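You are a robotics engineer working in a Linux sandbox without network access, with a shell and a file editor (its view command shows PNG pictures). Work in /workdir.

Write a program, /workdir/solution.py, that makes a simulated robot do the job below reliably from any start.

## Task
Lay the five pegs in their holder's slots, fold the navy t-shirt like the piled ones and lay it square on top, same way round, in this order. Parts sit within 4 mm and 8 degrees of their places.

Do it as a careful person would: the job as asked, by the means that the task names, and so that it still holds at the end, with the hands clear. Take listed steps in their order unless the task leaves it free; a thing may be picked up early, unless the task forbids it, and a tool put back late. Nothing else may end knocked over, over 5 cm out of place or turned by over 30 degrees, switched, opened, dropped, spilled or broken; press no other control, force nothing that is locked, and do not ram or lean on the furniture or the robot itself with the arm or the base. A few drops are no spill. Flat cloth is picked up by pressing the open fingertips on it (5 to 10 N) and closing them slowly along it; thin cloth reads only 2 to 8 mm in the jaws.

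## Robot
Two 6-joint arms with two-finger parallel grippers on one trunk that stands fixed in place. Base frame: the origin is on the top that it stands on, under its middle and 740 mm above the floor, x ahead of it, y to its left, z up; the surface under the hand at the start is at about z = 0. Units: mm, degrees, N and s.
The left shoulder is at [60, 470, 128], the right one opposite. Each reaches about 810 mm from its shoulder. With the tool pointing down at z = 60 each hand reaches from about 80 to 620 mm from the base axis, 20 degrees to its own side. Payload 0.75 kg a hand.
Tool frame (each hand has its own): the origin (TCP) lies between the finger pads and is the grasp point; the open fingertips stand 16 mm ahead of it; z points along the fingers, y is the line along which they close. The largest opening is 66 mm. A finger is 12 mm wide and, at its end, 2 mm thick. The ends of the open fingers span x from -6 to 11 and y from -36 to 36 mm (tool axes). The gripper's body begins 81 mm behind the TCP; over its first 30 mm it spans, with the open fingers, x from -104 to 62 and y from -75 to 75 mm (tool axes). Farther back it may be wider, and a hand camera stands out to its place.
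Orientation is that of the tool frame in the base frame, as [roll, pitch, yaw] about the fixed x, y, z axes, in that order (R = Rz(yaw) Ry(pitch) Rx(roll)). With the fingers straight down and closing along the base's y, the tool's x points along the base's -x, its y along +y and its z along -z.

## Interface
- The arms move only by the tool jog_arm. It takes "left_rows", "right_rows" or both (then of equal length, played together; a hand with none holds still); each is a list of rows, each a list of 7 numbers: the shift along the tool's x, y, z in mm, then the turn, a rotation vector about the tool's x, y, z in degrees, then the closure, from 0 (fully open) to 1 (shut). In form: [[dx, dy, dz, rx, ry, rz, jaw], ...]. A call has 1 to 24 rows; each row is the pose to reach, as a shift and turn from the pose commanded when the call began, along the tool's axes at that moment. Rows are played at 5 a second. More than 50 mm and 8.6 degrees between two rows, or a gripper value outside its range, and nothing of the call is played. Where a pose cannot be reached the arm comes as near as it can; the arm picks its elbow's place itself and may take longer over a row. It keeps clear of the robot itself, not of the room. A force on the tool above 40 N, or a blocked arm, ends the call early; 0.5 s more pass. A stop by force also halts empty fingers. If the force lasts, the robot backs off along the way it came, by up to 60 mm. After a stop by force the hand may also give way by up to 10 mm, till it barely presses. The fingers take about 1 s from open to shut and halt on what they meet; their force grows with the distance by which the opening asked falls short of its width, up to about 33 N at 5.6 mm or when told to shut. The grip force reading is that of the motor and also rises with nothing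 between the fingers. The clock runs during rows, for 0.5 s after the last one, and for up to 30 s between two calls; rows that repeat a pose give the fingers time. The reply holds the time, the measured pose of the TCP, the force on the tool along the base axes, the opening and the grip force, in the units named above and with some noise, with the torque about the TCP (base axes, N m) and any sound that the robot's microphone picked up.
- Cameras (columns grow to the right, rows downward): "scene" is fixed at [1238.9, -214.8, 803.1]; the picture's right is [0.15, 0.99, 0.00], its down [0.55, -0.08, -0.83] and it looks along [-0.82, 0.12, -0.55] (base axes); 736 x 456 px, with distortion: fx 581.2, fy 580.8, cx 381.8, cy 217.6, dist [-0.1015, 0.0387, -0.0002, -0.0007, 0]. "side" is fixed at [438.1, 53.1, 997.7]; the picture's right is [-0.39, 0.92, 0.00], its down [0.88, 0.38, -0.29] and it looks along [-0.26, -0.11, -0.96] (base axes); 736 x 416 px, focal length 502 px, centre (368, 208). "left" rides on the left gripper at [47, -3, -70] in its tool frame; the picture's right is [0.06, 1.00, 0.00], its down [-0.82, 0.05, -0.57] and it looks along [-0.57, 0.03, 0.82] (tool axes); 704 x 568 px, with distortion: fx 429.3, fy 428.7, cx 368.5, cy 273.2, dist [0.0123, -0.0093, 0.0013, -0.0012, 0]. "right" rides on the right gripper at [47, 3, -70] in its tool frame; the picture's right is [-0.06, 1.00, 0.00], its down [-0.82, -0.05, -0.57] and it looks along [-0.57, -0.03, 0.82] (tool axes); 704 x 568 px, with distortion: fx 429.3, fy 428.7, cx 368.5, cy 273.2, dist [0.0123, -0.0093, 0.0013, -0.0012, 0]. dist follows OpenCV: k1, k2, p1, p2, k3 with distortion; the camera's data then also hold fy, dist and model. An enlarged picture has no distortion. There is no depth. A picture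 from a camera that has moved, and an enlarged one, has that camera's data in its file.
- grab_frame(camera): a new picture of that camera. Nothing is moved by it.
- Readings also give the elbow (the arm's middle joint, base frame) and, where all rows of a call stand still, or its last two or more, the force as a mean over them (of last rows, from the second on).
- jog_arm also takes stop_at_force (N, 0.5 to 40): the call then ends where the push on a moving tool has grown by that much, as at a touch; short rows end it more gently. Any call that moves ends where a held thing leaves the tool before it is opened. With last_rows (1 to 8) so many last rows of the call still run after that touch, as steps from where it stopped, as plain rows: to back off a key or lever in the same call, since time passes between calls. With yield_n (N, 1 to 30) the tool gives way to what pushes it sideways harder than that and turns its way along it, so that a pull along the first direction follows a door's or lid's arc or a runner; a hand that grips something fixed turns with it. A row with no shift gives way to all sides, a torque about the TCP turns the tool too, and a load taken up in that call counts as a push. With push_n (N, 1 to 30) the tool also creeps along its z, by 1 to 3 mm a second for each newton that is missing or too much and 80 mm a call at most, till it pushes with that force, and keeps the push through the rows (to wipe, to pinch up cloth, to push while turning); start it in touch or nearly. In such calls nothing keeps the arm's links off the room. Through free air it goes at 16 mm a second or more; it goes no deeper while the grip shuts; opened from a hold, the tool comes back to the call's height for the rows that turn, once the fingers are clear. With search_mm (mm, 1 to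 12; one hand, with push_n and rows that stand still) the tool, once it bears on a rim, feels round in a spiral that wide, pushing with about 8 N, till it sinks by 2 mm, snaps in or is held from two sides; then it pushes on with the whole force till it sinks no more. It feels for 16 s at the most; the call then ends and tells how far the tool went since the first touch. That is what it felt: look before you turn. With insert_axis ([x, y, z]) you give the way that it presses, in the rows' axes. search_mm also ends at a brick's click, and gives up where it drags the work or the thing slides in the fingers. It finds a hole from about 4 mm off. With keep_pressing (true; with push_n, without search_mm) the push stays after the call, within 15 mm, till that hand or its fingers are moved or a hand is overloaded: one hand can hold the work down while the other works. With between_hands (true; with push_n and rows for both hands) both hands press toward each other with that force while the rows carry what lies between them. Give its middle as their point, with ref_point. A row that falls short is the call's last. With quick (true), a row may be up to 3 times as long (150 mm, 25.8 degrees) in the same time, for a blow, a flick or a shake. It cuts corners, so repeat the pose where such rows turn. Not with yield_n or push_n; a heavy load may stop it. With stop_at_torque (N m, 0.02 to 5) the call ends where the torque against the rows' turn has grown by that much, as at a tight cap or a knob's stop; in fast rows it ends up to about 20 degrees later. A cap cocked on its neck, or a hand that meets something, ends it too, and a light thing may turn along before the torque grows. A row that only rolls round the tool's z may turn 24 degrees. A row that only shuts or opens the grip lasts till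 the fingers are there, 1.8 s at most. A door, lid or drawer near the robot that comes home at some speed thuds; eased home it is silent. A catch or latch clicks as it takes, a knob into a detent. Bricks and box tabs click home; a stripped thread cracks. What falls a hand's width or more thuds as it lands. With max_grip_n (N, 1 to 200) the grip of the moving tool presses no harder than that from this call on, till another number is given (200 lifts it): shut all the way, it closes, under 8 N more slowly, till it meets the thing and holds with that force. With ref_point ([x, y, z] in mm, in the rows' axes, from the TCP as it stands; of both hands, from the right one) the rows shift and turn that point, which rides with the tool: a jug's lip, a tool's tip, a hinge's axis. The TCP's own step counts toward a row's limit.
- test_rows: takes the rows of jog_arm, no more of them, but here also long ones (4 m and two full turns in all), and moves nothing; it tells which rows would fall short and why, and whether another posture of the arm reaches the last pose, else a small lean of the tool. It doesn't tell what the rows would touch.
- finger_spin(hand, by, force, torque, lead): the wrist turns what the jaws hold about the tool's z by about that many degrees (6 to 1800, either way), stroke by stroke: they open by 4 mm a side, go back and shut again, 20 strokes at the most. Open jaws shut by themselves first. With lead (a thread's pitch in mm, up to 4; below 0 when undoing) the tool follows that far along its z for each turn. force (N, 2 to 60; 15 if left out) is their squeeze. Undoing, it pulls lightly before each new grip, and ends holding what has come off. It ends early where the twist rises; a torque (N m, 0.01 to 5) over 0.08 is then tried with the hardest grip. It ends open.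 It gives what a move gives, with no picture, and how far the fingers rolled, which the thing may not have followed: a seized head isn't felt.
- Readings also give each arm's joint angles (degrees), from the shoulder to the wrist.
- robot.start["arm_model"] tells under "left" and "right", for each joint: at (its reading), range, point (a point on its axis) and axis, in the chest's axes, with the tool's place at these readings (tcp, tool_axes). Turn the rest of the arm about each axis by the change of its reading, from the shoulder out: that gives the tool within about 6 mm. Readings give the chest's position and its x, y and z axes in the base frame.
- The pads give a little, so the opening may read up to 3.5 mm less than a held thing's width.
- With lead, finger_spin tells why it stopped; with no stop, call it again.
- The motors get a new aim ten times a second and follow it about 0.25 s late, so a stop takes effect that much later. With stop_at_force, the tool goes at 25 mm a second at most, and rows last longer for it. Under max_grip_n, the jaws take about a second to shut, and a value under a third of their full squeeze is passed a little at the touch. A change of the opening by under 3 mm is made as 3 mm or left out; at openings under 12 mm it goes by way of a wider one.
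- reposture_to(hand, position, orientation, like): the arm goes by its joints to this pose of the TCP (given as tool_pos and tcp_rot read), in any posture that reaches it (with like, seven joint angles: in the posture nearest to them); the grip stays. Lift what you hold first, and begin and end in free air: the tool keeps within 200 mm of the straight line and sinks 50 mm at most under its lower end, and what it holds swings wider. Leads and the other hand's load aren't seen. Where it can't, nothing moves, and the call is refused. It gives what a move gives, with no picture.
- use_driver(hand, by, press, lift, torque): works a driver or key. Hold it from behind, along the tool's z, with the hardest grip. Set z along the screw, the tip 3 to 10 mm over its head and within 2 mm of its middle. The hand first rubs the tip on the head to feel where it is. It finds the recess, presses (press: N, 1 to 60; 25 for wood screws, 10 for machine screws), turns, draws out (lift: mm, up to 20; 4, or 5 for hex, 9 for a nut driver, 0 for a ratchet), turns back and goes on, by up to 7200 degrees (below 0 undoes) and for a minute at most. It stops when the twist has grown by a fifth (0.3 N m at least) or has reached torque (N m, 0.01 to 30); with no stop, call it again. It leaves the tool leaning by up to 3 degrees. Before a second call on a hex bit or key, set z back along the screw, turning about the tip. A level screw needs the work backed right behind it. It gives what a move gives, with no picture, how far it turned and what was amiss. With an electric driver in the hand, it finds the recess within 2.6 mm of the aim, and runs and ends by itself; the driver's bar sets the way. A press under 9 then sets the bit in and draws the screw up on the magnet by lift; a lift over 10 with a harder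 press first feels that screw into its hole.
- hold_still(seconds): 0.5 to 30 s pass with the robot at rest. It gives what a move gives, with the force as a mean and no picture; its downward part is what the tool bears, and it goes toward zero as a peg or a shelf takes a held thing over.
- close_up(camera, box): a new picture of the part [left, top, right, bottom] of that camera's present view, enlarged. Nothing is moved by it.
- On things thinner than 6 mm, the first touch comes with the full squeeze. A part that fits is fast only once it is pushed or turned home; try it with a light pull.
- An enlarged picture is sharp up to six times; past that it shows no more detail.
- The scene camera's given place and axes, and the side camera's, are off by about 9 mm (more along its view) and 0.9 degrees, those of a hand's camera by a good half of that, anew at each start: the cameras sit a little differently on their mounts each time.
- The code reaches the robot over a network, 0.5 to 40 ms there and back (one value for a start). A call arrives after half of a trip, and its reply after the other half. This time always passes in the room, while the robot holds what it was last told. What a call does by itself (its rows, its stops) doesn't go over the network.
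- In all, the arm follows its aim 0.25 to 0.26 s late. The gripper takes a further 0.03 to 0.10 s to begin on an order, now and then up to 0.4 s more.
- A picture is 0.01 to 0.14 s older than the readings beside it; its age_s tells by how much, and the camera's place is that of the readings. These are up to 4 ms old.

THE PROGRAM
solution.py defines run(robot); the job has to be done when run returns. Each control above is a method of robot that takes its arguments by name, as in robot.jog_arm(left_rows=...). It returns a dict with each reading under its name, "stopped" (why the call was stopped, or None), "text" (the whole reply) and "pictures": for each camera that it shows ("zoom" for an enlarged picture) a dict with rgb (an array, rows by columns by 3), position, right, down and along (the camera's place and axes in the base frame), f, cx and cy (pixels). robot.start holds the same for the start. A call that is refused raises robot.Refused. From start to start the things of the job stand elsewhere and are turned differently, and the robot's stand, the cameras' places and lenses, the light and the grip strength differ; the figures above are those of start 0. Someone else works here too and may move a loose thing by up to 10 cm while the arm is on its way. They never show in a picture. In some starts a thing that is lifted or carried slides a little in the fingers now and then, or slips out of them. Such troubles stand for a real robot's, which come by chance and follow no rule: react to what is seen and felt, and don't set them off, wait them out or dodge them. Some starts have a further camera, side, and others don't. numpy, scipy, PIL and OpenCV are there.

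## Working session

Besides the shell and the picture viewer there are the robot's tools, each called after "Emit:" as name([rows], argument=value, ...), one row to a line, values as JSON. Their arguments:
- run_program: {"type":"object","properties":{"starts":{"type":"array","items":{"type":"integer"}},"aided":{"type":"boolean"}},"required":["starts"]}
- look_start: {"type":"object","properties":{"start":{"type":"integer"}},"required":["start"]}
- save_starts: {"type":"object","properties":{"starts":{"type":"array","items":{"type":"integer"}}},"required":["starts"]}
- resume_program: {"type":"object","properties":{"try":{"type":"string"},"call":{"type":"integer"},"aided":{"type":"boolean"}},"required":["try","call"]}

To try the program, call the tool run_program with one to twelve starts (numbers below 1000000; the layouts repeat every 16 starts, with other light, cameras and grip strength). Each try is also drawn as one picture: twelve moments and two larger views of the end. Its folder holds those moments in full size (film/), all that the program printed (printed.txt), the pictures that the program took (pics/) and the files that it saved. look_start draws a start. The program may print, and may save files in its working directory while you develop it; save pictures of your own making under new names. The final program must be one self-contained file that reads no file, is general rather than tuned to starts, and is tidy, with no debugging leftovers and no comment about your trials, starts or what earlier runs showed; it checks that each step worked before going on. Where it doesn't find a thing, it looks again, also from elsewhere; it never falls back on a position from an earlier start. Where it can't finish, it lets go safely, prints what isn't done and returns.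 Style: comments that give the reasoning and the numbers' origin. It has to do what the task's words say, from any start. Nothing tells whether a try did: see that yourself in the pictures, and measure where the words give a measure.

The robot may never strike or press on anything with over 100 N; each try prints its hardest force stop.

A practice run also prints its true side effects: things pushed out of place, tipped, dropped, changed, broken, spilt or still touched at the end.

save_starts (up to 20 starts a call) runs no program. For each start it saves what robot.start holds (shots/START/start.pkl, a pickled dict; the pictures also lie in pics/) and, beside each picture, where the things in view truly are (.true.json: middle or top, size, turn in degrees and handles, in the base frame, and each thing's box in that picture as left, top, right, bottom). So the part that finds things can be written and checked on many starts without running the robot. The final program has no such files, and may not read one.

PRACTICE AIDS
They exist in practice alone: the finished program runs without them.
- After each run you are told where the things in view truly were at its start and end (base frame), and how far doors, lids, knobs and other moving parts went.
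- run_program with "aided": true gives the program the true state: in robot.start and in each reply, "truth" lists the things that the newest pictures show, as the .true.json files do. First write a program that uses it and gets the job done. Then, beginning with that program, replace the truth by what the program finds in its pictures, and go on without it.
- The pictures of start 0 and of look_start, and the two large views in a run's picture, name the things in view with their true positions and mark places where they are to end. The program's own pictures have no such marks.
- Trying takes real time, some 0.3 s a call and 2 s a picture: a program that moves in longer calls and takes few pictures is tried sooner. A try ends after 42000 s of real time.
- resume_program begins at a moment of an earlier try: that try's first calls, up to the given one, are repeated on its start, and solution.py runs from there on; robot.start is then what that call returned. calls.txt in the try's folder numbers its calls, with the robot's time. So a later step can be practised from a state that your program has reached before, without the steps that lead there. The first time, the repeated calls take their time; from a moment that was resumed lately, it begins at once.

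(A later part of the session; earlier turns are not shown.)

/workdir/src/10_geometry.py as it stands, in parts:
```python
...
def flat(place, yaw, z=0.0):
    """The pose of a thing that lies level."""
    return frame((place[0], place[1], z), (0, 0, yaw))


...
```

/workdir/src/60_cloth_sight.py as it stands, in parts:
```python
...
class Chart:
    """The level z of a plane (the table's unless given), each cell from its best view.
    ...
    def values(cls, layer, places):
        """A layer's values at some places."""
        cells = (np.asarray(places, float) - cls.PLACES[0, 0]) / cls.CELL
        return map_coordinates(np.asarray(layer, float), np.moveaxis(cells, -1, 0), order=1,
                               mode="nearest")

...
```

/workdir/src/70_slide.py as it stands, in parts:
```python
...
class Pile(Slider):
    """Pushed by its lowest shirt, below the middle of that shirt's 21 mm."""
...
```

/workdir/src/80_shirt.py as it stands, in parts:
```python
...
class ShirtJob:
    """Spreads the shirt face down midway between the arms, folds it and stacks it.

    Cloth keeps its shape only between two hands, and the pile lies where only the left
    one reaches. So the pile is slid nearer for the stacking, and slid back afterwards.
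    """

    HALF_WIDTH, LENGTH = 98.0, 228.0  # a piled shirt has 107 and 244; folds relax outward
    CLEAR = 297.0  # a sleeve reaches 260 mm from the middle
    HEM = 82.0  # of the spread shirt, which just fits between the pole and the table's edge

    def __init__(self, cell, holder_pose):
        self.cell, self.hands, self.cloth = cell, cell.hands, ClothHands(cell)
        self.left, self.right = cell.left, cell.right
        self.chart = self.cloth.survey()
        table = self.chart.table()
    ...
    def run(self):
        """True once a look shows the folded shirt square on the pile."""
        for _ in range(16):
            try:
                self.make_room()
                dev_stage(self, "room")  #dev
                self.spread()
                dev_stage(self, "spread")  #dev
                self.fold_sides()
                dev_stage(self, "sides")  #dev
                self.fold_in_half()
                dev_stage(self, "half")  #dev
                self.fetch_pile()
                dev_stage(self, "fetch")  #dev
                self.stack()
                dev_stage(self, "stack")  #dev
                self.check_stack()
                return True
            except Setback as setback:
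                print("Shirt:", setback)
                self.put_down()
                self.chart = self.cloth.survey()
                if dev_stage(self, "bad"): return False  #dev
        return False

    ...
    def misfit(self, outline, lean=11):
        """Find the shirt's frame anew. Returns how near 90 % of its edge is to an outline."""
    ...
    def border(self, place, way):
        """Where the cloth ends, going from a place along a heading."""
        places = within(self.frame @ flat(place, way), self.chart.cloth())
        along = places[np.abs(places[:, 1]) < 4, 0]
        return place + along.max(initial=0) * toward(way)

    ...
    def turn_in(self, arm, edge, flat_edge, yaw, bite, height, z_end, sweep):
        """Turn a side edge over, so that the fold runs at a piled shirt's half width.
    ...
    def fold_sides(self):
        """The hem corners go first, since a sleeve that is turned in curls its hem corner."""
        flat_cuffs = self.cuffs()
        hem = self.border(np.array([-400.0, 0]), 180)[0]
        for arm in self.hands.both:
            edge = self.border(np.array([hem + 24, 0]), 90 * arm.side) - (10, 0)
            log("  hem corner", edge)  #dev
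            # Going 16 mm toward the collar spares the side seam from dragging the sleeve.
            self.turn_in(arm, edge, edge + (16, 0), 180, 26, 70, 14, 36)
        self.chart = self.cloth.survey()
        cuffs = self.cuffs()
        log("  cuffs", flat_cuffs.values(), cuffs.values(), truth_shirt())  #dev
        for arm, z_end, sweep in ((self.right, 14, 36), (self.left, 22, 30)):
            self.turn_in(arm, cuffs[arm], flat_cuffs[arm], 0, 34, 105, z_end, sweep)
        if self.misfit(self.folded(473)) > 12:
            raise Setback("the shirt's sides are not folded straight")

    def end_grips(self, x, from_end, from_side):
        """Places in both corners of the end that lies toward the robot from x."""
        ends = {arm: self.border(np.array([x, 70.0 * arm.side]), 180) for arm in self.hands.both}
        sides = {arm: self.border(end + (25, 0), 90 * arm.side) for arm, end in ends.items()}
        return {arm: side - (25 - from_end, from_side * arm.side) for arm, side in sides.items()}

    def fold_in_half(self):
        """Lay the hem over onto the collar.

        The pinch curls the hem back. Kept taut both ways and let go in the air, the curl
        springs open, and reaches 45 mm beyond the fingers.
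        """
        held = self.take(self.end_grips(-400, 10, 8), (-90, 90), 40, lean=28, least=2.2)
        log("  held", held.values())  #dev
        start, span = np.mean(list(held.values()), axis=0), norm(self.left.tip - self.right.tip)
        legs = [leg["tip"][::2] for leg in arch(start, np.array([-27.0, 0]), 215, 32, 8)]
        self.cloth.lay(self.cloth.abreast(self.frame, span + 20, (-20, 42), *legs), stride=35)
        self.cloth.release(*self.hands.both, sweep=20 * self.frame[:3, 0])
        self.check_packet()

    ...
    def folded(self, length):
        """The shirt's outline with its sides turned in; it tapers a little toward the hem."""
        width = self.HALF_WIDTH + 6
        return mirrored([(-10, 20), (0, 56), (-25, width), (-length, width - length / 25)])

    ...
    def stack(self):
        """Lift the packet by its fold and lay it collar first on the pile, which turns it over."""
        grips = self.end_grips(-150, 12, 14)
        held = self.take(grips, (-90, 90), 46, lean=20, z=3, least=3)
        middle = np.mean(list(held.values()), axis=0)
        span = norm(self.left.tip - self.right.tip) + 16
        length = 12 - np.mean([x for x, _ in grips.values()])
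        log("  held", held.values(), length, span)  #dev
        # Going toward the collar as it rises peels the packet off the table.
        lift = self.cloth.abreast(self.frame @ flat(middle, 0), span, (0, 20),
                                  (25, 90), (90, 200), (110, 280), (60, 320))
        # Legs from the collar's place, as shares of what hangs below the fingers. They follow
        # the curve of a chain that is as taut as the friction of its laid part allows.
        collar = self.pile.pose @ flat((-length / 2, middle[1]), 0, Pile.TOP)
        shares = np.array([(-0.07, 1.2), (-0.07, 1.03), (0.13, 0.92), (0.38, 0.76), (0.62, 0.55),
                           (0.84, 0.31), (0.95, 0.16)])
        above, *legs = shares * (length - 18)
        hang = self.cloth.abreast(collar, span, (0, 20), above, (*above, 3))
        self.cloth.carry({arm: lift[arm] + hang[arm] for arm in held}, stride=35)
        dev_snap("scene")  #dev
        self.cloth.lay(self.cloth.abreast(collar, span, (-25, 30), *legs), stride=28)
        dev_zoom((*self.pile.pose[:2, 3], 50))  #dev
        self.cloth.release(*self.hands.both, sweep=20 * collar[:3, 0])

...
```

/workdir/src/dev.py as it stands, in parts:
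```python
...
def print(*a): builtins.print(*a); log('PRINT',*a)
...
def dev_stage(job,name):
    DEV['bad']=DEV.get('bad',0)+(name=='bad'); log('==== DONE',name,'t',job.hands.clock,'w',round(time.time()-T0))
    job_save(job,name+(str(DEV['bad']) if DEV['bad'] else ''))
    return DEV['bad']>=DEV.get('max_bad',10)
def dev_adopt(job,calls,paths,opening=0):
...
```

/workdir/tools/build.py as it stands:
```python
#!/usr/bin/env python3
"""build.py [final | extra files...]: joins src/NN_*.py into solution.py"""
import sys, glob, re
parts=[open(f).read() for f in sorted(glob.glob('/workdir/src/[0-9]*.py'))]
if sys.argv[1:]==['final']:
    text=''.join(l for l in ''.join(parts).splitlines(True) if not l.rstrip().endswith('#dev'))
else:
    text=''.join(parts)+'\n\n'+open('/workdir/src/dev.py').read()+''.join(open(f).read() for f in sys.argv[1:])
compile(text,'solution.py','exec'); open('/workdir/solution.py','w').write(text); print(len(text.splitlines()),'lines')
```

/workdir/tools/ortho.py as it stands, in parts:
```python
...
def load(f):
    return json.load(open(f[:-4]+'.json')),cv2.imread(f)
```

View /workdir/v/m.png

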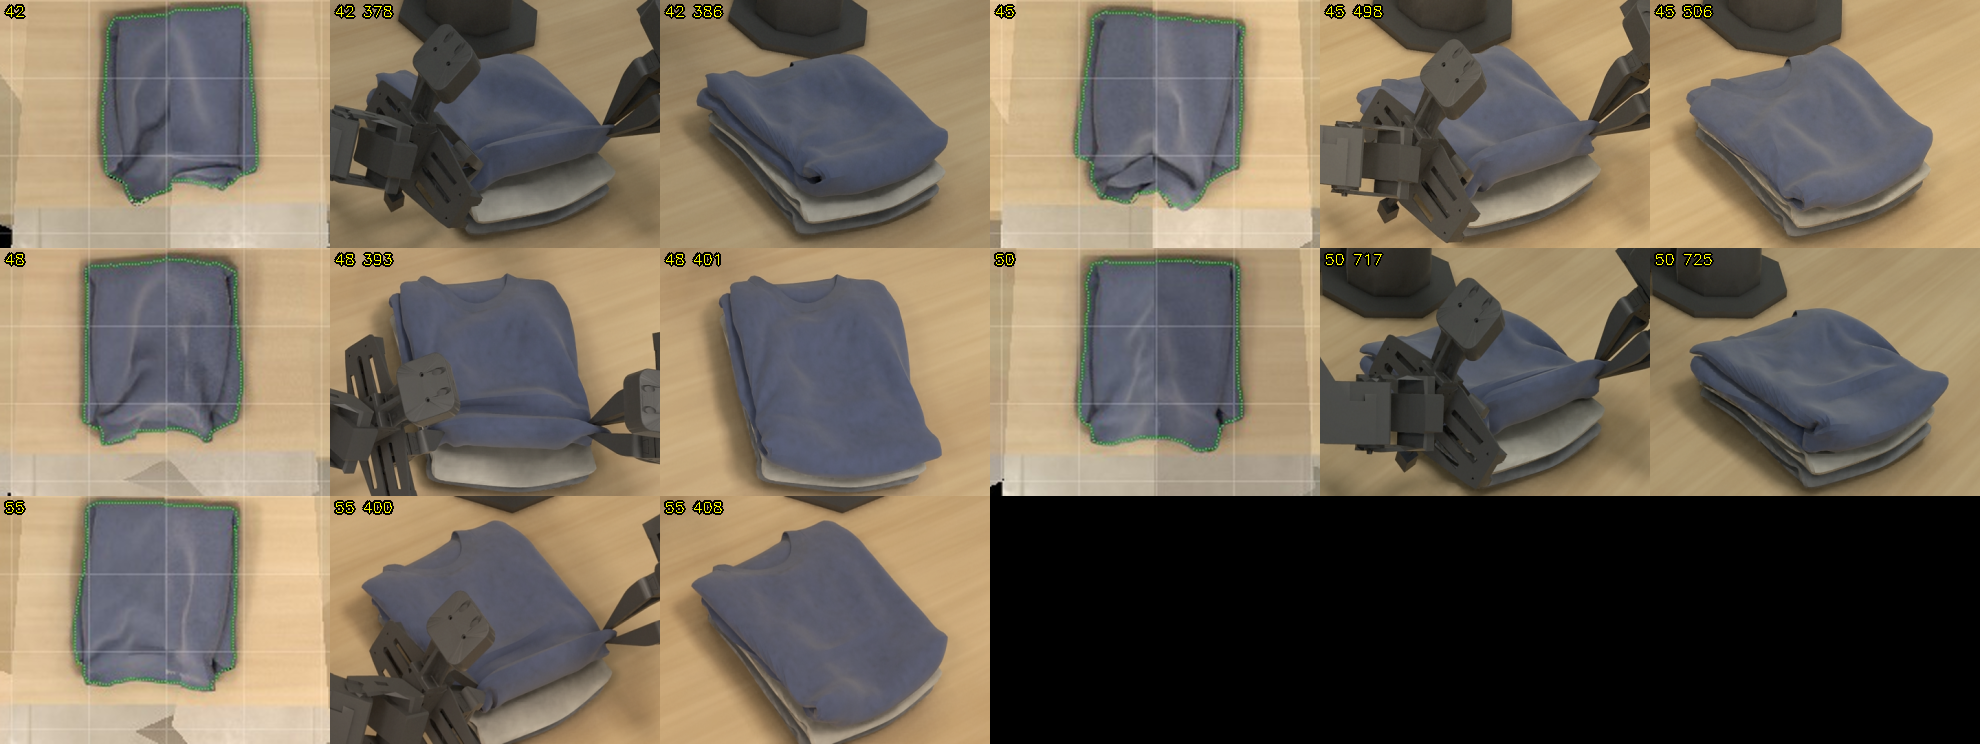

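View /workdir/runs/070_start55/film.png

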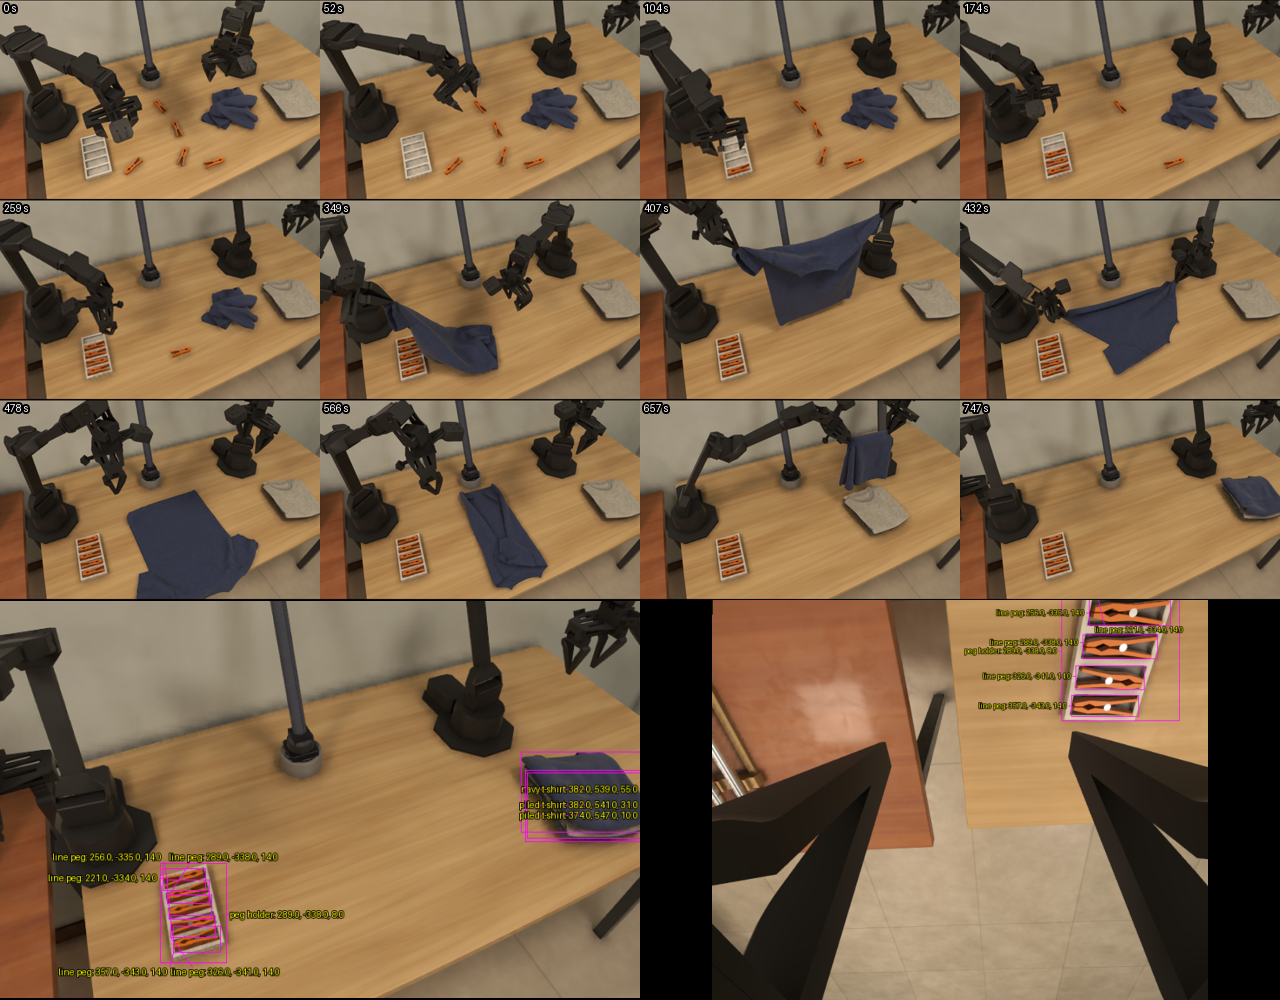

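```bash
cd /workdir && cp -r src src_bak_070 && python3 - <<'EOF'
def sub(path, old, new):
    s = open(path).read(); assert s.count(old) == 1, (path, old, s.count(old)); open(path, 'w').write(s.replace(old, new))
S='src/80_shirt.py'
sub(S, '''        ends = {arm: self.border(np.array([x, 70.0 * arm.side]), 180) for arm in self.hands.both}
        sides = {arm: self.border(end + (25, 0), 90 * arm.side) for arm, end in ends.items()}
        return {arm: side - (25 - from_end, from_side * arm.side) for arm, side in sides.items()}
''', '''        inside, grips = self.border(np.array([x, 0.0]), 180) + (25, 0), {}
        for arm in self.hands.both:
            side = self.border(inside, 90 * arm.side)
            end = self.border(side - (0, 20 * arm.side), 180)  # the corner itself is rounded
            grips[arm] = np.array([end[0] + from_end, side[1] - from_side * arm.side])
        return grips
''')
sub(S, '''            # Going 16 mm toward the collar spares the side seam from dragging the sleeve.
            self.turn_in(arm, edge, edge + (16, 0), 180, 26, 70, 14, 36)
''', '''            # Going 16 mm toward the collar spares the side seam from dragging the sleeve.
            # The corner stops 12 mm short, since the sleeve's fold will draw it farther in.
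            self.turn_in(arm, edge, edge + (16, -12 * arm.side), 180, 26, 70, 14, 36)
''')
sub(S, "if self.misfit(self.folded(473)) > 12:", "if self.misfit(self.folded(473)) > 15:")
sub(S, "width - length / 25", "width - length / 30")
sub(S, "np.array([-27.0, 0])", "np.array([-16.0, 0])")
sub(S, "HALF_WIDTH, LENGTH = 98.0, 228.0", "HALF_WIDTH, LENGTH = 98.0, 232.0")
sub(S, "        for _ in range(16):\n            try:", "        for _ in range(24):\n            try:")
sub(S, '''        collar = self.pile.pose @ flat((-length / 2, middle[1]), 0, Pile.TOP)
''', '''        # Once let go, the fold rolls 8 mm outward.
        collar = self.pile.pose @ flat((-length / 2 - 8, middle[1]), 0, Pile.TOP)
''')
sub('src/dev.py', "DEV.get('max_bad',10)", "DEV.get('max_bad',24)")
EOF
cat > tools/t_grips.py <<'EOF'
exec(open('/workdir/tools/lib.py').read())
class A:
    def __init__(s,side): s.side=side
class H: both=(A(1),A(-1))
for f in sorted(glob.glob('/workdir/runs/06[89]_*/[sf][ie][dt]*.pkl')+glob.glob('/workdir/runs/070_*/[sf][ie][dt]*.pkl'),key=lambda f:os.path.basename(f)[:3]+f):
    m=pickle.load(open(f,'rb'))['more']; j=ShirtJob.__new__(ShirtJob); j.__dict__.update(m['job']); j.hands=H; j.chart=Chart.__new__(Chart); j.chart.__dict__.update(m['chart'])
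    x,fe,fs=(-400,10,8) if 'sides' in f else (-150,12,14)
    ends = {arm: j.border(np.array([x, 70.0 * arm.side]), 180) for arm in H.both}
    sides = {arm: j.border(end + (25, 0), 90 * arm.side) for arm, end in ends.items()}
    old=[side - (25 - fe, fs * arm.side) for arm, side in sides.items()]
    new=list(j.end_grips(x,fe,fs).values())
    print(f[14:].ljust(26),np.ravel(new),np.ravel(new)-np.ravel(old))
EOF
python3 tools/t_grips.py; python3 tools/build.py && python3 tools/lint.py
```

```text
068_start27/fetch1.pkl     [-217.2   84.1 -210.   -79.9] [-0.1 -0.   0.  -0.1]
068_start36/fetch.pkl      [-214.5   87.2 -215.2  -88.8] [ 1.8 -0.1  0.2 -0. ]
068_start37/fetch1.pkl     [-227.3   84.5 -217.1  -79.8] [-0.2  0.   0.1 -0.3]
068_start40/fetch.pkl      [-225.2   83.6 -214.1  -81.1] [ 0.2 -0.2  1.5  0.3]
069_start28/fetch3.pkl     [-219.    87.2 -220.2  -88.8] [-0.1  0.  -1.9 -2. ]
069_start31/fetch1.pkl     [-221.6   86.3 -219.   -86.1] [ 1.4 -0.1  0.4 -0.3]
069_start33/fetch.pkl      [-214.7   83.9 -216.5  -84.2] [ 0.3  0.1  1.5 -1.7]
069_start35/fetch3.pkl     [-219.7   87.8 -216.   -84.3] [ 1.9  0.   0.1 -0.1]
069_start38/fetch3.pkl     [-216.6   83.9 -216.6  -88.3] [-0.2 -0.   0.3 -0. ]
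070_start42/fetch.pkl      [-218.9   83.3 -215.5  -71.7] [0.6 0.1 0.1 0.4]
070_start45/fetch2.pkl     [-218.7   82.6 -216.9  -82.8] [-0.9  0.   0.7 -0.2]
070_start48/fetch.pkl      [-211.5   84.  -213.3  -82.2] [ 2.1  0.1 -0.1 -0. ]
070_start50/fetch4.pkl     [-220.6   84.4 -219.2  -83.8] [-0.2  0.   0.1 -0. ]
070_start55/fetch.pkl      [-221.4   82.  -217.1  -84.8] [-0.4 -0.1  0.5 -0.3]
068_start27/sides1.pkl     [-461.5   71.4 -471.6  -64.6] [ 4.  2. -2. -0.]
068_start36/sides.pkl      [-466.6   76.4 -471.7  -73.6] [2. 0. 2. 0.]
068_start37/sides1.pkl     [-470.3   79.1 -474.5  -75.1] [ 0.1  2.2 -0.1  0.2]
068_start40/sides.pkl      [-468.7   75.6 -469.8  -68.6] [ 1.9  1.7  0.2 -0.4]
069_start28/sides3.pkl     [-462.9   79.9 -462.1  -84.1] [ 2.  0. -2.  0.]
069_start31/sides1.pkl     [-464.    87.3 -461.7  -86.9] [-0.2  0.1 -1.9  0. ]
069_start33/sides.pkl      [-467.3   68.8 -466.6  -75.4] [ 3.7 -0.1  4.2 -0.2]
069_start35/sides3.pkl     [-466.4   74.  -471.6  -74. ] [ 2.1  0.   2.  -1.9]
069_start38/sides3.pkl     [-468.6   76.1 -469.8  -73.9] [2.  2.  4.  0.1]
070_start41/sides8.pkl     [-463.5   59.7 -473.2  -72.4] [-27.7  -2.5   1.9   0.3]
070_start42/sides.pkl      [-470.8   70.  -479.4  -62.2] [-2.2 -0.1 -7.7 -0.2]
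070_start45/sides2.pkl     [-466.7   56.9 -472.8  -67.3] [-39.6  -5.1  -2.3   0.2]
070_start48/sides.pkl      [-468.8   69.9 -468.2  -74.1] [-0.1  1.9  0.1 -0.1]
070_start50/sides4.pkl     [-468.2   72.6 -473.2  -71.5] [ 0.1  0.2 -0.1  0.3]
070_start55/sides.pkl      [-468.2   76.1 -471.6  -74.4] [-0.   0.4  1.8 -1.4]
2486 lines
```

Emit:
run_program(starts=[46,57,43,44,49,51])

```text
start 46: the program ran to its end; ended at 2157 s after 1176 calls; force stops 0; side effects: none; picture: runs/071_start46/film.png
truly, at the start (base frame, mm): peg holder middle [409.0, -296.0, 8.0], turned 41.0 degrees; line peg middle [334.0, -144.0, 8.0], turned 43.0 degrees; line peg middle [476.0, 42.0, 8.0], turned 49.0 degrees; line peg middle [393.0, 4.0, 8.0], turned 77.0 degrees; line peg middle [170.0, -98.0, 8.0], turned -110.0 degrees; line peg middle [241.0, 104.0, 8.0], turned 72.0 degrees; navy t-shirt middle [292.0, 248.0, 26.0], its own corners (two of the hem, then the upper outer ends) [[340.0, 283.0, 6.0], [325.0, 231.0, 2.0], [274.0, 278.0, 1.0], [327.0, 106.0, 7.0]], the middle of its top edge [262.0, 201.0, 2.0], 20% lying open
truly, at the end (base frame, mm): peg holder middle [402.0, -300.0, 8.0], turned 41.0 degrees; line peg middle [423.0, -324.0, 14.0], turned 45.0 degrees; line peg middle [359.0, -252.0, 14.0], turned 38.0 degrees; line peg middle [402.0, -299.0, 14.0], turned 44.0 degrees; line peg middle [445.0, -349.0, 14.0], turned -142.0 degrees; line peg middle [382.0, -277.0, 14.0], turned 38.0 degrees; navy t-shirt middle [291.0, 547.0, 56.0], its own corners (two of the hem, then the upper outer ends) [[211.0, 414.0, 42.0], [184.0, 629.0, 49.0], [267.0, 507.0, 46.0], [221.0, 538.0, 60.0]], the middle of its top edge [177.0, 518.0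, 42.0], 29% lying open; piled t-shirt middle [296.0, 552.0, 31.0], turned 110.0 degrees; piled t-shirt middle [285.0, 549.0, 10.0], turned 109.0 degrees
Pegs: a peg is no longer where it was
Shirt: the shirt hangs rolled up
Shirt: the shirt hangs rolled up
Shirt: the shirt slipped out of the fingers
Shirt: the shirt hangs rolled up
Shirt: the shirt hangs rolled up
Shirt: the shirt hangs rolled up
Shirt: the shirt hangs rolled up
Shirt: the shirt hangs rolled up
Shirt: the left hand cannot reach the shirt
Shirt: the left hand cannot reach the shirt
Shirt: the shirt hangs rolled up
Shirt: the shirt hangs rolled up
Shirt: the shirt slipped out of the fingers
Shirt: the left hand cannot reach the shirt
Shirt: the left hand cannot reach the shirt
Shirt: the shirt lies face up
All done.

start 57: the program ran to its end; ended at 974 s after 589 calls; force stops 0; side effects: ft tee on the floor; picture: runs/071_start57/film.png
truly, at the start (base frame, mm): peg holder middle [435.0, -227.0, 8.0], turned 77.0 degrees; line peg middle [440.0, -27.0, 8.0], turned 169.0 degrees; line peg middle [316.0, 37.0, 8.0], turned 3.0 degrees; line peg middle [439.0, -100.0, 8.0], turned 128.0 degrees; line peg middle [163.0, -22.0, 8.0], turned 127.0 degrees; line peg middle [260.0, -193.0, 8.0], turned -90.0 degrees; navy t-shirt middle [373.0, 273.0, 26.0], its own corners (two of the hem, then the upper outer ends) [[427.0, 298.0, 6.0], [403.0, 250.0, 2.0], [362.0, 306.0, 1.0], [379.0, 127.0, 7.0]], the middle of its top edge [334.0, 233.0, 2.0], 20% lying open
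truly, at the end (base frame, mm): peg holder middle [439.0, -221.0, 8.0], turned 77.0 degrees; line peg middle [440.0, -222.0, 14.0], turned -103.0 degrees; line peg middle [408.0, -215.0, 14.0], turned 76.0 degrees; line peg middle [504.0, -236.0, 14.0], turned 78.0 degrees; line peg middle [375.0, -207.0, 14.0], turned 75.0 degrees; line peg middle [470.0, -229.0, 14.0], turned -105.0 degrees; navy t-shirt middle [578.0, -16.0, -724.0], its own corners (two of the hem, then the upper outer ends) [[587.0, -156.0, -692.0], [680.0, 63.0, -725.0], [563.0, 244.0, -737.0], [522.0, -238.0, -739.0]], the middle of its top edge [554.0, 14.0, -739.0], 34% lying open; piled t-shirt middle [358.0, 594.0, 31.0], turned 90.0 degrees; piled t-shirt middle [349.0, 602.0, 10.0], turned 88.0 degrees
Shirt: the shirt hangs rolled up
Shirt: the shirt is not to be seen
Shirt: the shirt is not to be seen
Shirt: the shirt is not to be seen
Shirt: the shirt is not to be seen
Shirt: the shirt is not to be seen
Shirt: the shirt is not to be seen
Shirt: the shirt is not to be seen
Shirt: the shirt is not to be seen
Shirt: the shirt is not to be seen
Shirt: the shirt is not to be seen
Shirt: the shirt is not to be seen
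Shirt: the shirt is not to be seen
Shirt: the shirt is not to be seen
Shirt: the shirt is not to be seen
Shirt: the shirt is not to be seen
Shirt: the shirt is not to be seen
Shirt: the shirt is not to be seen
Shirt: the shirt is not to be seen
Shirt: the shirt is not to be seen
Shirt: the shirt is not to be seen
Shirt: the shirt is not to be seen
Shirt: the shirt is not to be seen
Shirt: the shirt is not to be seen
Not done: folding and stacking the shirt

start 43: the program ran to its end; ended at 705 s after 411 calls; force stops 0; side effects: none; picture: runs/071_start43/film.png
truly, at the start (base frame, mm): peg holder middle [288.0, -412.0, 8.0], turned -102.0 degrees; line peg middle [442.0, -335.0, 8.0], turned 163.0 degrees; line peg middle [452.0, -61.0, 8.0], turned 118.0 degrees; line peg middle [371.0, -181.0, 8.0], turned 142.0 degrees; line peg middle [470.0, -215.0, 8.0], turned 125.0 degrees; line peg middle [242.0, -109.0, 8.0], turned -26.0 degrees; navy t-shirt middle [326.0, 178.0, 26.0], its own corners (two of the hem, then the upper outer ends) [[375.0, 211.0, 6.0], [359.0, 160.0, 2.0], [310.0, 209.0, 1.0], [356.0, 35.0, 7.0]], the middle of its top edge [294.0, 132.0, 2.0], 20% lying open
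truly, at the end (base frame, mm): peg holder middle [289.0, -406.0, 8.0], turned -101.0 degrees; line peg middle [356.0, -418.0, 14.0], turned -101.0 degrees; line peg middle [222.0, -393.0, 14.0], turned 77.0 degrees; line peg middle [322.0, -411.0, 14.0], turned -101.0 degrees; line peg middle [289.0, -405.0, 14.0], turned -102.0 degrees; line peg middle [255.0, -399.0, 14.0], turned -102.0 degrees; navy t-shirt middle [340.0, 476.0, 57.0], its own corners (two of the hem, then the upper outer ends) [[269.0, 377.0, 46.0], [208.0, 533.0, 41.0], [319.0, 445.0, 46.0], [290.0, 489.0, 53.0]], the middle of its top edge [229.0, 428.0, 41.0], 28% lying open; piled t-shirt middle [338.0, 478.0, 31.0], turned 113.0 degrees; piled t-shirt middle [328.0, 477.0, 10.0], turned 111.0 degrees
Pegs: the fingers hold no peg
Shirt: the shirt hangs rolled up
All done.

start 44: the program ran to its end; ended at 843 s after 496 calls; force stops 0; side effects: none; picture: runs/071_start44/film.png
truly, at the start (base frame, mm): peg holder middle [286.0, -221.0, 8.0], turned 95.0 degrees; line peg middle [286.0, -103.0, 8.0], turned 159.0 degrees; line peg middle [514.0, 51.0, 8.0], turned 88.0 degrees; line peg middle [387.0, -89.0, 8.0], turned 150.0 degrees; line peg middle [495.0, -49.0, 8.0], turned -74.0 degrees; line peg middle [403.0, 5.0, 8.0], turned 151.0 degrees; navy t-shirt middle [341.0, 284.0, 26.0], its own corners (two of the hem, then the upper outer ends) [[398.0, 302.0, 6.0], [368.0, 258.0, 2.0], [334.0, 318.0, 1.0], [330.0, 139.0, 7.0]], the middle of its top edge [298.0, 250.0, 2.0], 20% lying open
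truly, at the end (base frame, mm): peg holder middle [290.0, -220.0, 8.0], turned 98.0 degrees; line peg middle [225.0, -231.0, 14.0], turned -80.0 degrees; line peg middle [258.0, -226.0, 14.0], turned 99.0 degrees; line peg middle [357.0, -211.0, 14.0], turned -83.0 degrees; line peg middle [290.0, -220.0, 14.0], turned 98.0 degrees; line peg middle [323.0, -216.0, 14.0], turned -82.0 degrees; navy t-shirt middle [336.0, 580.0, 57.0], its own corners (two of the hem, then the upper outer ends) [[226.0, 581.0, 50.0], [265.0, 705.0, 46.0], [310.0, 570.0, 46.0], [309.0, 618.0, 52.0]], the middle of its top edge [231.0, 623.0, 49.0], 26% lying open; piled t-shirt middle [337.0, 582.0, 31.0], turned 68.0 degrees; piled t-shirt middle [329.0, 585.0, 10.0], turned 66.0 degrees
Shirt: the shirt hangs rolled up
All done.

start 49: the program ran to its end; ended at 912 s after 528 calls; force stops 0; side effects: none; picture: runs/071_start49/film.png
truly, at the start (base frame, mm): peg holder middle [268.0, -224.0, 8.0], turned 96.0 degrees; line peg middle [431.0, 0.0, 8.0], turned -111.0 degrees; line peg middle [474.0, 152.0, 8.0], turned 52.0 degrees; line peg middle [394.0, -98.0, 8.0], turned 116.0 degrees; line peg middle [315.0, -74.0, 8.0], turned 49.0 degrees; line peg middle [301.0, 66.0, 8.0], turned -68.0 degrees; navy t-shirt middle [316.0, 247.0, 26.0], its own corners (two of the hem, then the upper outer ends) [[371.0, 268.0, 6.0], [344.0, 222.0, 2.0], [307.0, 281.0, 1.0], [312.0, 101.0, 7.0]], the middle of its top edge [274.0, 210.0, 2.0], 20% lying open
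truly, at the end (base frame, mm): peg holder middle [264.0, -214.0, 8.0], turned 98.0 degrees; line peg middle [197.0, -224.0, 14.0], turned -82.0 degrees; line peg middle [297.0, -211.0, 14.0], turned 98.0 degrees; line peg middle [230.0, -219.0, 14.0], turned 98.0 degrees; line peg middle [263.0, -214.0, 14.0], turned 98.0 degrees; line peg middle [330.0, -207.0, 14.0], turned -83.0 degrees; navy t-shirt middle [389.0, 603.0, 55.0], its own corners (two of the hem, then the upper outer ends) [[270.0, 539.0, 43.0], [304.0, 695.0, 45.0], [357.0, 571.0, 46.0], [344.0, 637.0, 54.0]], the middle of its top edge [268.0, 634.0, 34.0], 28% lying open; piled t-shirt middle [393.0, 600.0, 31.0], turned 83.0 degrees; piled t-shirt middle [384.0, 611.0, 10.0], turned 80.0 degrees
Pegs: the fingers hold no peg
All done.

start 51: the program ran to its end; ended at 953 s after 548 calls; force stops 0; side effects: none; picture: runs/071_start51/film.png
truly, at the start (base frame, mm): peg holder middle [198.0, -179.0, 8.0], turned -139.0 degrees; line peg middle [472.0, 63.0, 8.0], turned -109.0 degrees; line peg middle [285.0, -34.0, 8.0], turned 39.0 degrees; line peg middle [451.0, -218.0, 8.0], turned -175.0 degrees; line peg middle [340.0, 57.0, 8.0], turned -174.0 degrees; line peg middle [382.0, -121.0, 8.0], turned -122.0 degrees; navy t-shirt middle [361.0, 252.0, 26.0], its own corners (two of the hem, then the upper outer ends) [[416.0, 276.0, 6.0], [390.0, 228.0, 2.0], [351.0, 285.0, 1.0], [365.0, 106.0, 7.0]], the middle of its top edge [322.0, 213.0, 2.0], 21% lying open; piled t-shirt middle [309.0, 539.0, 31.0], turned 83.0 degrees
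truly, at the end (base frame, mm): peg holder middle [196.0, -178.0, 8.0], turned -139.0 degrees; line peg middle [154.0, -129.0, 14.0], turned -137.0 degrees; line peg middle [240.0, -228.0, 14.0], turned 45.0 degrees; line peg middle [195.0, -179.0, 14.0], turned -141.0 degrees; line peg middle [175.0, -156.0, 14.0], turned -137.0 degrees; line peg middle [216.0, -203.0, 14.0], turned -143.0 degrees; navy t-shirt middle [321.0, 546.0, 55.0], its own corners (two of the hem, then the upper outer ends) [[178.0, 505.0, 55.0], [226.0, 657.0, 49.0], [294.0, 514.0, 46.0], [298.0, 583.0, 50.0]], the middle of its top edge [208.0, 586.0, 45.0], 27% lying open; piled t-shirt middle [320.0, 541.0, 31.0], turned 77.0 degrees; piled t-shirt middle [312.0, 552.0, 10.0], turned 76.0 degrees
Shirt: the shirt hangs rolled up
All done.
```

```bash
cd /workdir; ls runs/071_start57/pics | wc -l; grep -v "^    " runs/071_start57/log.txt | sed -n '/table/,$p' | grep -v "friction\|SAVED\|slide holder\|DONE room" | cut -c1-190 | head -70
```

```text
380
table 584.0 -524.0
  stroke 2 [ 407.8 -365.3] 77
  pile [362.  594.9] -0.2 [1.6 2.5 4.7]
  corner right [391.4 125.2] [390.  129.1] 
  pinch [('right', 0.0, array([388.5, 163.5,  13.3]), array([2.5, 5.5]), 38)]
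  pinch [('right', 3.4, array([395. , 155.7,  15.2]), array([ 9. , -2.3]), 38)]
  length 570.0 
  corner left [330. -10.] [330.5 -11.3] 
  pinch [('left', 4.2, array([332.2, -26.9,   7.8]), array([ 2.2, -4.9]), 24)]
  chord 450.7261400945645
  span 485.0 dict_values([27.08673569500609, 15.625012364378321])
HANG 147 [145.7  66. ] 
  loose end 370.75 55.0 
PRINT Shirt: the shirt hangs rolled up
==== DONE bad t 381.2 w 853
  corner right [380.3  54. ] [382.6  62. ] 
  pinch [('right', 3.0, array([356.3,  80.7,   9.5]), array([-1.7, 10.7]), 24)]
  length 570.0 
  corner left [330. -10.] [291.3  -6.1] 
  pinch [('left', 4.2, array([306.2, -26.2,   5.8]), array([ 4.2, -4.2]), 24)]
  chord 449.62815803679894
  span 470.71677162843525 dict_values([32.28888038447545, 24.99434798708929])
HANG 167 [  85.4 -102. ] 
  loose end 466.3333333333333 -107.66666666666667 
  corner right [ 460. -120.] [ 467.2 -119.2] 
  pinch [('right', 3.8, array([ 447.7, -111.7,    7.6]), array([3.7, 2.3]), 24)]
  span 482.19719340634106 dict_values([20.808458606569666, 24.99434798708929])
HANG 326 [ 65.4 130.2] 
  corner left [210. 165.] [191.1 154.2] 
  pinch [('left', 4.2, array([223.5, 142.4,   5.3]), array([ 7.5, -3.6]), 24)]
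  span 472.71944174667345 dict_values([20.808458606569666, 34.47209964675686])
HANG 194 [ 89.2 127. ] 
  loose end 442.6111111111111 131.05555555555554 
  corner left [460. 120.] [445.2 153.2] 
  pinch [('left', 5.3, array([421.9, 140.6,   5.9]), array([ 1.9, -3.4]), 24)]
  span 480.70202844616773 dict_values([20.808458606569666, 26.489512947262618])
HANG 333 [ 77.4 152.8] 
LAID 
  pinch [('left', 3.8, array([401. ,  85.5,   8.9]), array([ 4. , -5.5]), 30), ('right', 8.4, array([396.7, -85.7,   8. ]), array([1.7, 5.3]), 30)]
  cuffs 374.0 dict_values([array([401. ,  85.5]), array([396.7, -85.7])]) 571.6674053686224
PRINT Shirt: the shirt is not to be seen
==== DONE bad t 536.6 w 2178
PRINT Shirt: the shirt is not to be seen
==== DONE bad t 554.0 w 2191
PRINT Shirt: the shirt is not to be seen
==== DONE bad t 571.9 w 2204
PRINT Shirt: the shirt is not to be seen
==== DONE bad t 589.9 w 2217
PRINT Shirt: the shirt is not to be seen
==== DONE bad t 608.0 w 2231
PRINT Shirt: the shirt is not to be seen
==== DONE bad t 625.5 w 2245
PRINT Shirt: the shirt is not to be seen
==== DONE bad t 642.9 w 2258
PRINT Shirt: the shirt is not to be seen
==== DONE bad t 660.6 w 2272
PRINT Shirt: the shirt is not to be seen
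==== DONE bad t 678.1 w 2285
PRINT Shirt: the shirt is not to be seen
==== DONE bad t 696.0 w 2298
PRINT Shirt: the shirt is not to be seen
==== DONE bad t 713.8 w 2312
PRINT Shirt: the shirt is not to be seen
==== DONE bad t 731.9 w 2325
PRINT Shirt: the shirt is not to be seen
==== DONE bad t 749.4 w 2338
PRINT Shirt: the shirt is not to be seen
==== DONE bad t 767.5 w 2352
PRINT Shirt: the shirt is not to be seen
==== DONE bad t 784.8 w 2365
```

```bash
cd /workdir && python3 tools/attempts.py 071 | cut -c1-230; for R in runs/071_*; do echo $R $(grep "^table" $R/log.txt) $(grep ^STACK $R/log.txt); done
```

```text
## 071_start43
   r3.8 len526 l4.8 c415 | w99 z168 x336 => the shirt hangs rolled up
   r3.4 len534 l3.1 c418 | w159 z79 x448 r3.6 | w331 z66 l4.6 | w193 z78 x478 l6.5 | w335 z69 => OK
## 071_start44
   r2.0 len570 l5.6 c441 | w137 z156 x354 => the shirt hangs rolled up
   r3.3 len570 l4.3 c408 | w157 z78 x454 r3.6 | w330 z78 l4.0 | w216 z87 x474 l3.6 | w333 z60 => OK
## 071_start46
   r2.2 len570 l5.6 c467 | w229 z135 x406 => the shirt hangs rolled up
   l4.2 len434 r4.3 c426 | w251 z141 | w231 z126 x370 => the shirt hangs rolled up
   r4.0 len532 l7.8 c395 | w250 z149 | w211 z135 => the shirt slipped out of the fingers
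   r4.9 len570 l4.4 c409 | w178 z113 x364 => the shirt hangs rolled up
   l3.4 len570 r4.9 c346 len570 l4.5 c418 | w191 z170 x338 => the shirt hangs rolled up
   r3.2 len570 l3.0 c445 | w231 z138 | w183 z116 x386 => the shirt hangs rolled up
   r3.4 len550 l4.7 c406 | w143 z116 x376 => the shirt hangs rolled up
   r4.2 len562 l7.2 c414 | w218 z159 x332 => the shirt hangs rolled up
   l4.9 len418 r4.5 c268 len542 => the left hand cannot reach the shirt
   r3.8 len444 => the left hand cannot reach the shirt
   r7.2 len356 l7.3 c238 len562 r3.6 c377 len570 l6.6 c419 | w239 z163 | w315 z165 l8.5 | w159 z179 x332 => the shirt hangs rolled up
   l3.2 len570 r3.6 c380 len508 l4.2 c397 | w244 z146 | w233 z138 x336 => the shirt hangs rolled up
   l4.0 len504 r4.5 c400 | w131 z175 => the shirt slipped out of the fingers
   r6.8 len534 => the left hand cannot reach the shirt
   r8.6 len480 => the left hand cannot reach the shirt
   r7.2 len512 l6.8 c347 len564 r3.9 c384 len488 l4.0 c418 | w231 z86 | w236 z74 x470 r4.4 | w311 z77 l4.2 | w226 z100 x468 l4.0 | w317 z79 l4.4 => the shirt lies face up
   r6.8 len508 l2.3 c423 | w233 z122 | w237 z116 x440 l3.6 | w323 z113 r5.5 | w200 z70 x482 r3.8 | w327 z51 => OK
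## 071_start49
   r1.3 r3.6 len548 l4.5 c427 | w272 z170 l3.4 | w327 z53 l4.0 | w213 z78 x464 l3.7 | w335 z58 r6.3 | w219 z90 x464 r4.0 | w333 z74 => OK
## 071_start51
   r3.7 len570 l5.2 c441 | w244 z163 | w255 z156 x370 => the shirt hangs rolled up
   r5.0 len444 l6.7 c277 len430 r5.1 c339 len554 l4.4 c384 len486 r3.0 c422 | w127 z31 x452 l5.0 | w305 z60 r5.8 | w193 z84 x474 r3.7 | w315 z70 => OK
## 071_start57
   r0.0 r3.4 len570 l4.2 c450 | w147 z146 x370 => the shirt hangs rolled up
   r3.0 len570 l4.2 c449 | w167 z85 x466 r3.8 | w326 z65 l4.2 | w194 z89 x442 l5.3 | w333 z77 => the shirt is not to be seen
runs/071_start43 table 574.0 -524.0 STACK [ -9.5 -11.6 7.3 1.7] [16.8 13.3] 10.624066666196612
runs/071_start44 table 570.0 -522.0 STACK [ 2.5 2.4 -2.9 -2.7] [-5.4 -5.1] 4.186588829104309
runs/071_start46 table 574.0 -524.0 STACK [-10.8 -10.8 -0.1 5.5] [10.7 16.3] 9.840478152870517
runs/071_start49 table 568.0 -520.0 STACK [-18.5 -0.2 -1.9 1.1] [16.6 1.3] 8.181566347003738
runs/071_start51 table 560.0 -520.0 STACK [1.5 5.7 1.6 5.9] [0.1 0.2] 4.73399027866931
runs/071_start57 table 584.0 -524.0
```

```bash
cd /workdir && nproc; uptime; for R in runs/07[01]_*; do echo $R $(grep -o "t=[0-9.]* w=[0-9]*" $R/log.txt | tail -1) $(stat -c %y $R/log.txt | cut -c1-19) $(stat -c %y $R/film.png | cut -c1-19) $(stat -c %y $R/state.pkl | cut -c1-19); done; sed -n '/^LAID/,/not to be seen/p' runs/071_start57/log.txt | cut -c1-170; grep -H "^table" runs/06[4-9]*/log.txt runs/07*/log.txt | sed 's/runs.//; s/.log.txt//' | tr '\n' ';'
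```

```text
2
 19:57:23 up 12:54,  0 users,  load average: 0.04, 0.02, 0.00
runs/070_start41 t=1641.5 w=8761 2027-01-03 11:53:18 1970-01-01 00:00:00 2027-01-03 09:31:33
runs/070_start42 t=792.5 w=2966 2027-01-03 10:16:44 1970-01-01 00:00:00 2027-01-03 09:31:57
runs/070_start45 t=908.7 w=4591 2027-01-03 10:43:49 1970-01-01 00:00:00 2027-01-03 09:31:22
runs/070_start48 t=742.1 w=2918 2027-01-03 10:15:55 1970-01-01 00:00:00 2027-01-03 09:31:53
runs/070_start50 t=1364.7 w=6222 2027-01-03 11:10:58 1970-01-01 00:00:00 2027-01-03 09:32:32
runs/070_start55 t=747.5 w=2840 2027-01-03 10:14:38 1970-01-01 00:00:00 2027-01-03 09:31:44
runs/071_start43 t=705.4 w=2926 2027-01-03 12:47:23 1970-01-01 00:00:00 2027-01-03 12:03:22
runs/071_start44 t=843.2 w=3198 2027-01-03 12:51:56 1970-01-01 00:00:00 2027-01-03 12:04:55
runs/071_start46 t=2156.8 w=12241 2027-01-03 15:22:36 1970-01-01 00:00:00 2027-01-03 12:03:10
runs/071_start49 t=912.0 w=3468 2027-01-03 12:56:25 1970-01-01 00:00:00 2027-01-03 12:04:24
runs/071_start51 t=953.4 w=3935 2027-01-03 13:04:12 1970-01-01 00:00:00 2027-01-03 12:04:42
runs/071_start57 t=974.0 w=2519 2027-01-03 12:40:34 1970-01-01 00:00:00 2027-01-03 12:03:37
LAID 
    t=507.6 w=1986 #309 n=11 l tip=[395.7  91.1  14.1] miss=[-1.3  0.1 -1.9] F=[ 0.8 -1.1  2.1] w=40.3
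    t=507.6 w=1986 #309 n=11 r tip=[393.7 -92.1  14.6] miss=[-1.3 -1.1 -1.4] F=[0.  0.2 3.4] w=40.3
    t=508.9 w=2003 #310 n=1 l tip=[397.4  89.5   7.7] miss=[ 0.4 -1.5  0.7] F=[-0.6 -0.5  5.7] w=40.3
    t=508.9 w=2003 #310 n=1 r tip=[395.6 -88.9   8.3] miss=[0.6 2.1 1.3] F=[-3.3 -1.9  4.5] w=40.3
    t=512.0 w=2045 #311 n=7 l tip=[400.9  85.1   7.7] miss=[ 3.9 -5.9  0.7] F=[ 0.4 -0.5  9.2] w=16.0
    t=512.0 w=2045 #311 n=7 r tip=[396.3 -85.2   6.5] miss=[ 1.3  5.8 -0.5] F=[-0.5  0.6  5.5] w=16.0
    t=513.6 w=2072 #312 n=2 l tip=[401.   85.5   8.9] miss=[0.1 0.4 1.2] F=[-2.1  0.1  2. ] w=3.8
    t=513.6 w=2072 #312 n=2 r tip=[396.7 -85.7   8. ] miss=[ 0.4 -0.4  1.5] F=[-1.6 -1.5  0.7] w=8.4
  pinch [('left', 3.8, array([401. ,  85.5,   8.9]), array([ 4. , -5.5]), 30), ('right', 8.4, array([396.7, -85.7,   8. ]), array([1.7, 5.3]), 30)]
  cuffs 374.0 dict_values([array([401. ,  85.5]), array([396.7, -85.7])]) 571.6674053686224
    t=516.5 w=2121 #313 n=12 l tip=[569.6  85.8  14.5] miss=[-2.  -2.7 -1.5] F=[ 1.5 -2.   2. ] w=3.8
    t=516.5 w=2121 #313 n=12 r tip=[570.  -88.4  16.9] miss=[-1.6  0.3  0.9] F=[1.3 1.  0.9] w=8.4
    t=518.5 w=2143 #314 n=6 l tip=[576.4  87.1  82.2] miss=[ 4.7 -1.3 -3.8] F=[ 3.4 -2.1 -0.6] w=43.7
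    t=518.5 w=2143 #314 n=6 r tip=[571.4 -90.6  83.1] miss=[-0.3 -1.9 -2.9] F=[ 0.1  0.4 -1.6] w=44.1
    t=521.7 w=2165 #315 n=13 l tip=[338.5 225.4 353. ] miss=[ 3.5  0.4 -7. ] F=[ 0.6 -0.9 -1.2] w=66.1
    t=521.7 w=2165 #315 n=13 r tip=[ 331.4 -225.8  356.9] miss=[-3.6 -0.8 -3.1] F=[-0.6 -1.  -3.3] w=63.8
    pic 316 left
    pic 317 right
    pic 318 scene
PRINT Shirt: the shirt is not to be seen
064_start16:table 558.0 -522.0;064_start18:table 564.0 -522.0;064_start19:table 562.0 -522.0;065_start17:table 562.0 -522.0;065_start20:table 568.0 -524.0;065_start21:table 562.0 -524.0;065_start22:table 562.0 -524.0;066_start23:table 566.0 -520.0;066_start24:table 566.0 -518.0;066_start25:table 570.0 -524.0;066_start26:table 558.0 -518.0;067_start13:table 576.0 -524.0;067_start5:table 562.0 -524.0;068_start27:table 570.0 -524.0;068_start36:table 566.0 -524.0;068_start37:table 566.0 -524.0;068_start40:table 566.0 -518.0;069_start28:table 572.0 -524.0;069_start31:table 584.0 -524.0;069_start32:table 560.0 -518.0;069_start33:table 564.0 -524.0;069_start35:table 562.0 -524.0;069_start38:table 564.0 -524.0;070_start41:table 568.0 -524.0;070_start42:table 560.0 -516.0;070_start45:table 568.0 -524.0;070_start48:table 560.0 -524.0;070_start50:table 562.0 -516.0;070_start55:table 566.0 -520.0;071_start43:table 574.0 -524.0;071_start44:table 570.0 -522.0;071_start46:table 574.0 -524.0;071_start49:table 568.0 -520.0;071_start51:table 560.0 -520.0;071_start57:table 584.0 -524.0;
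```

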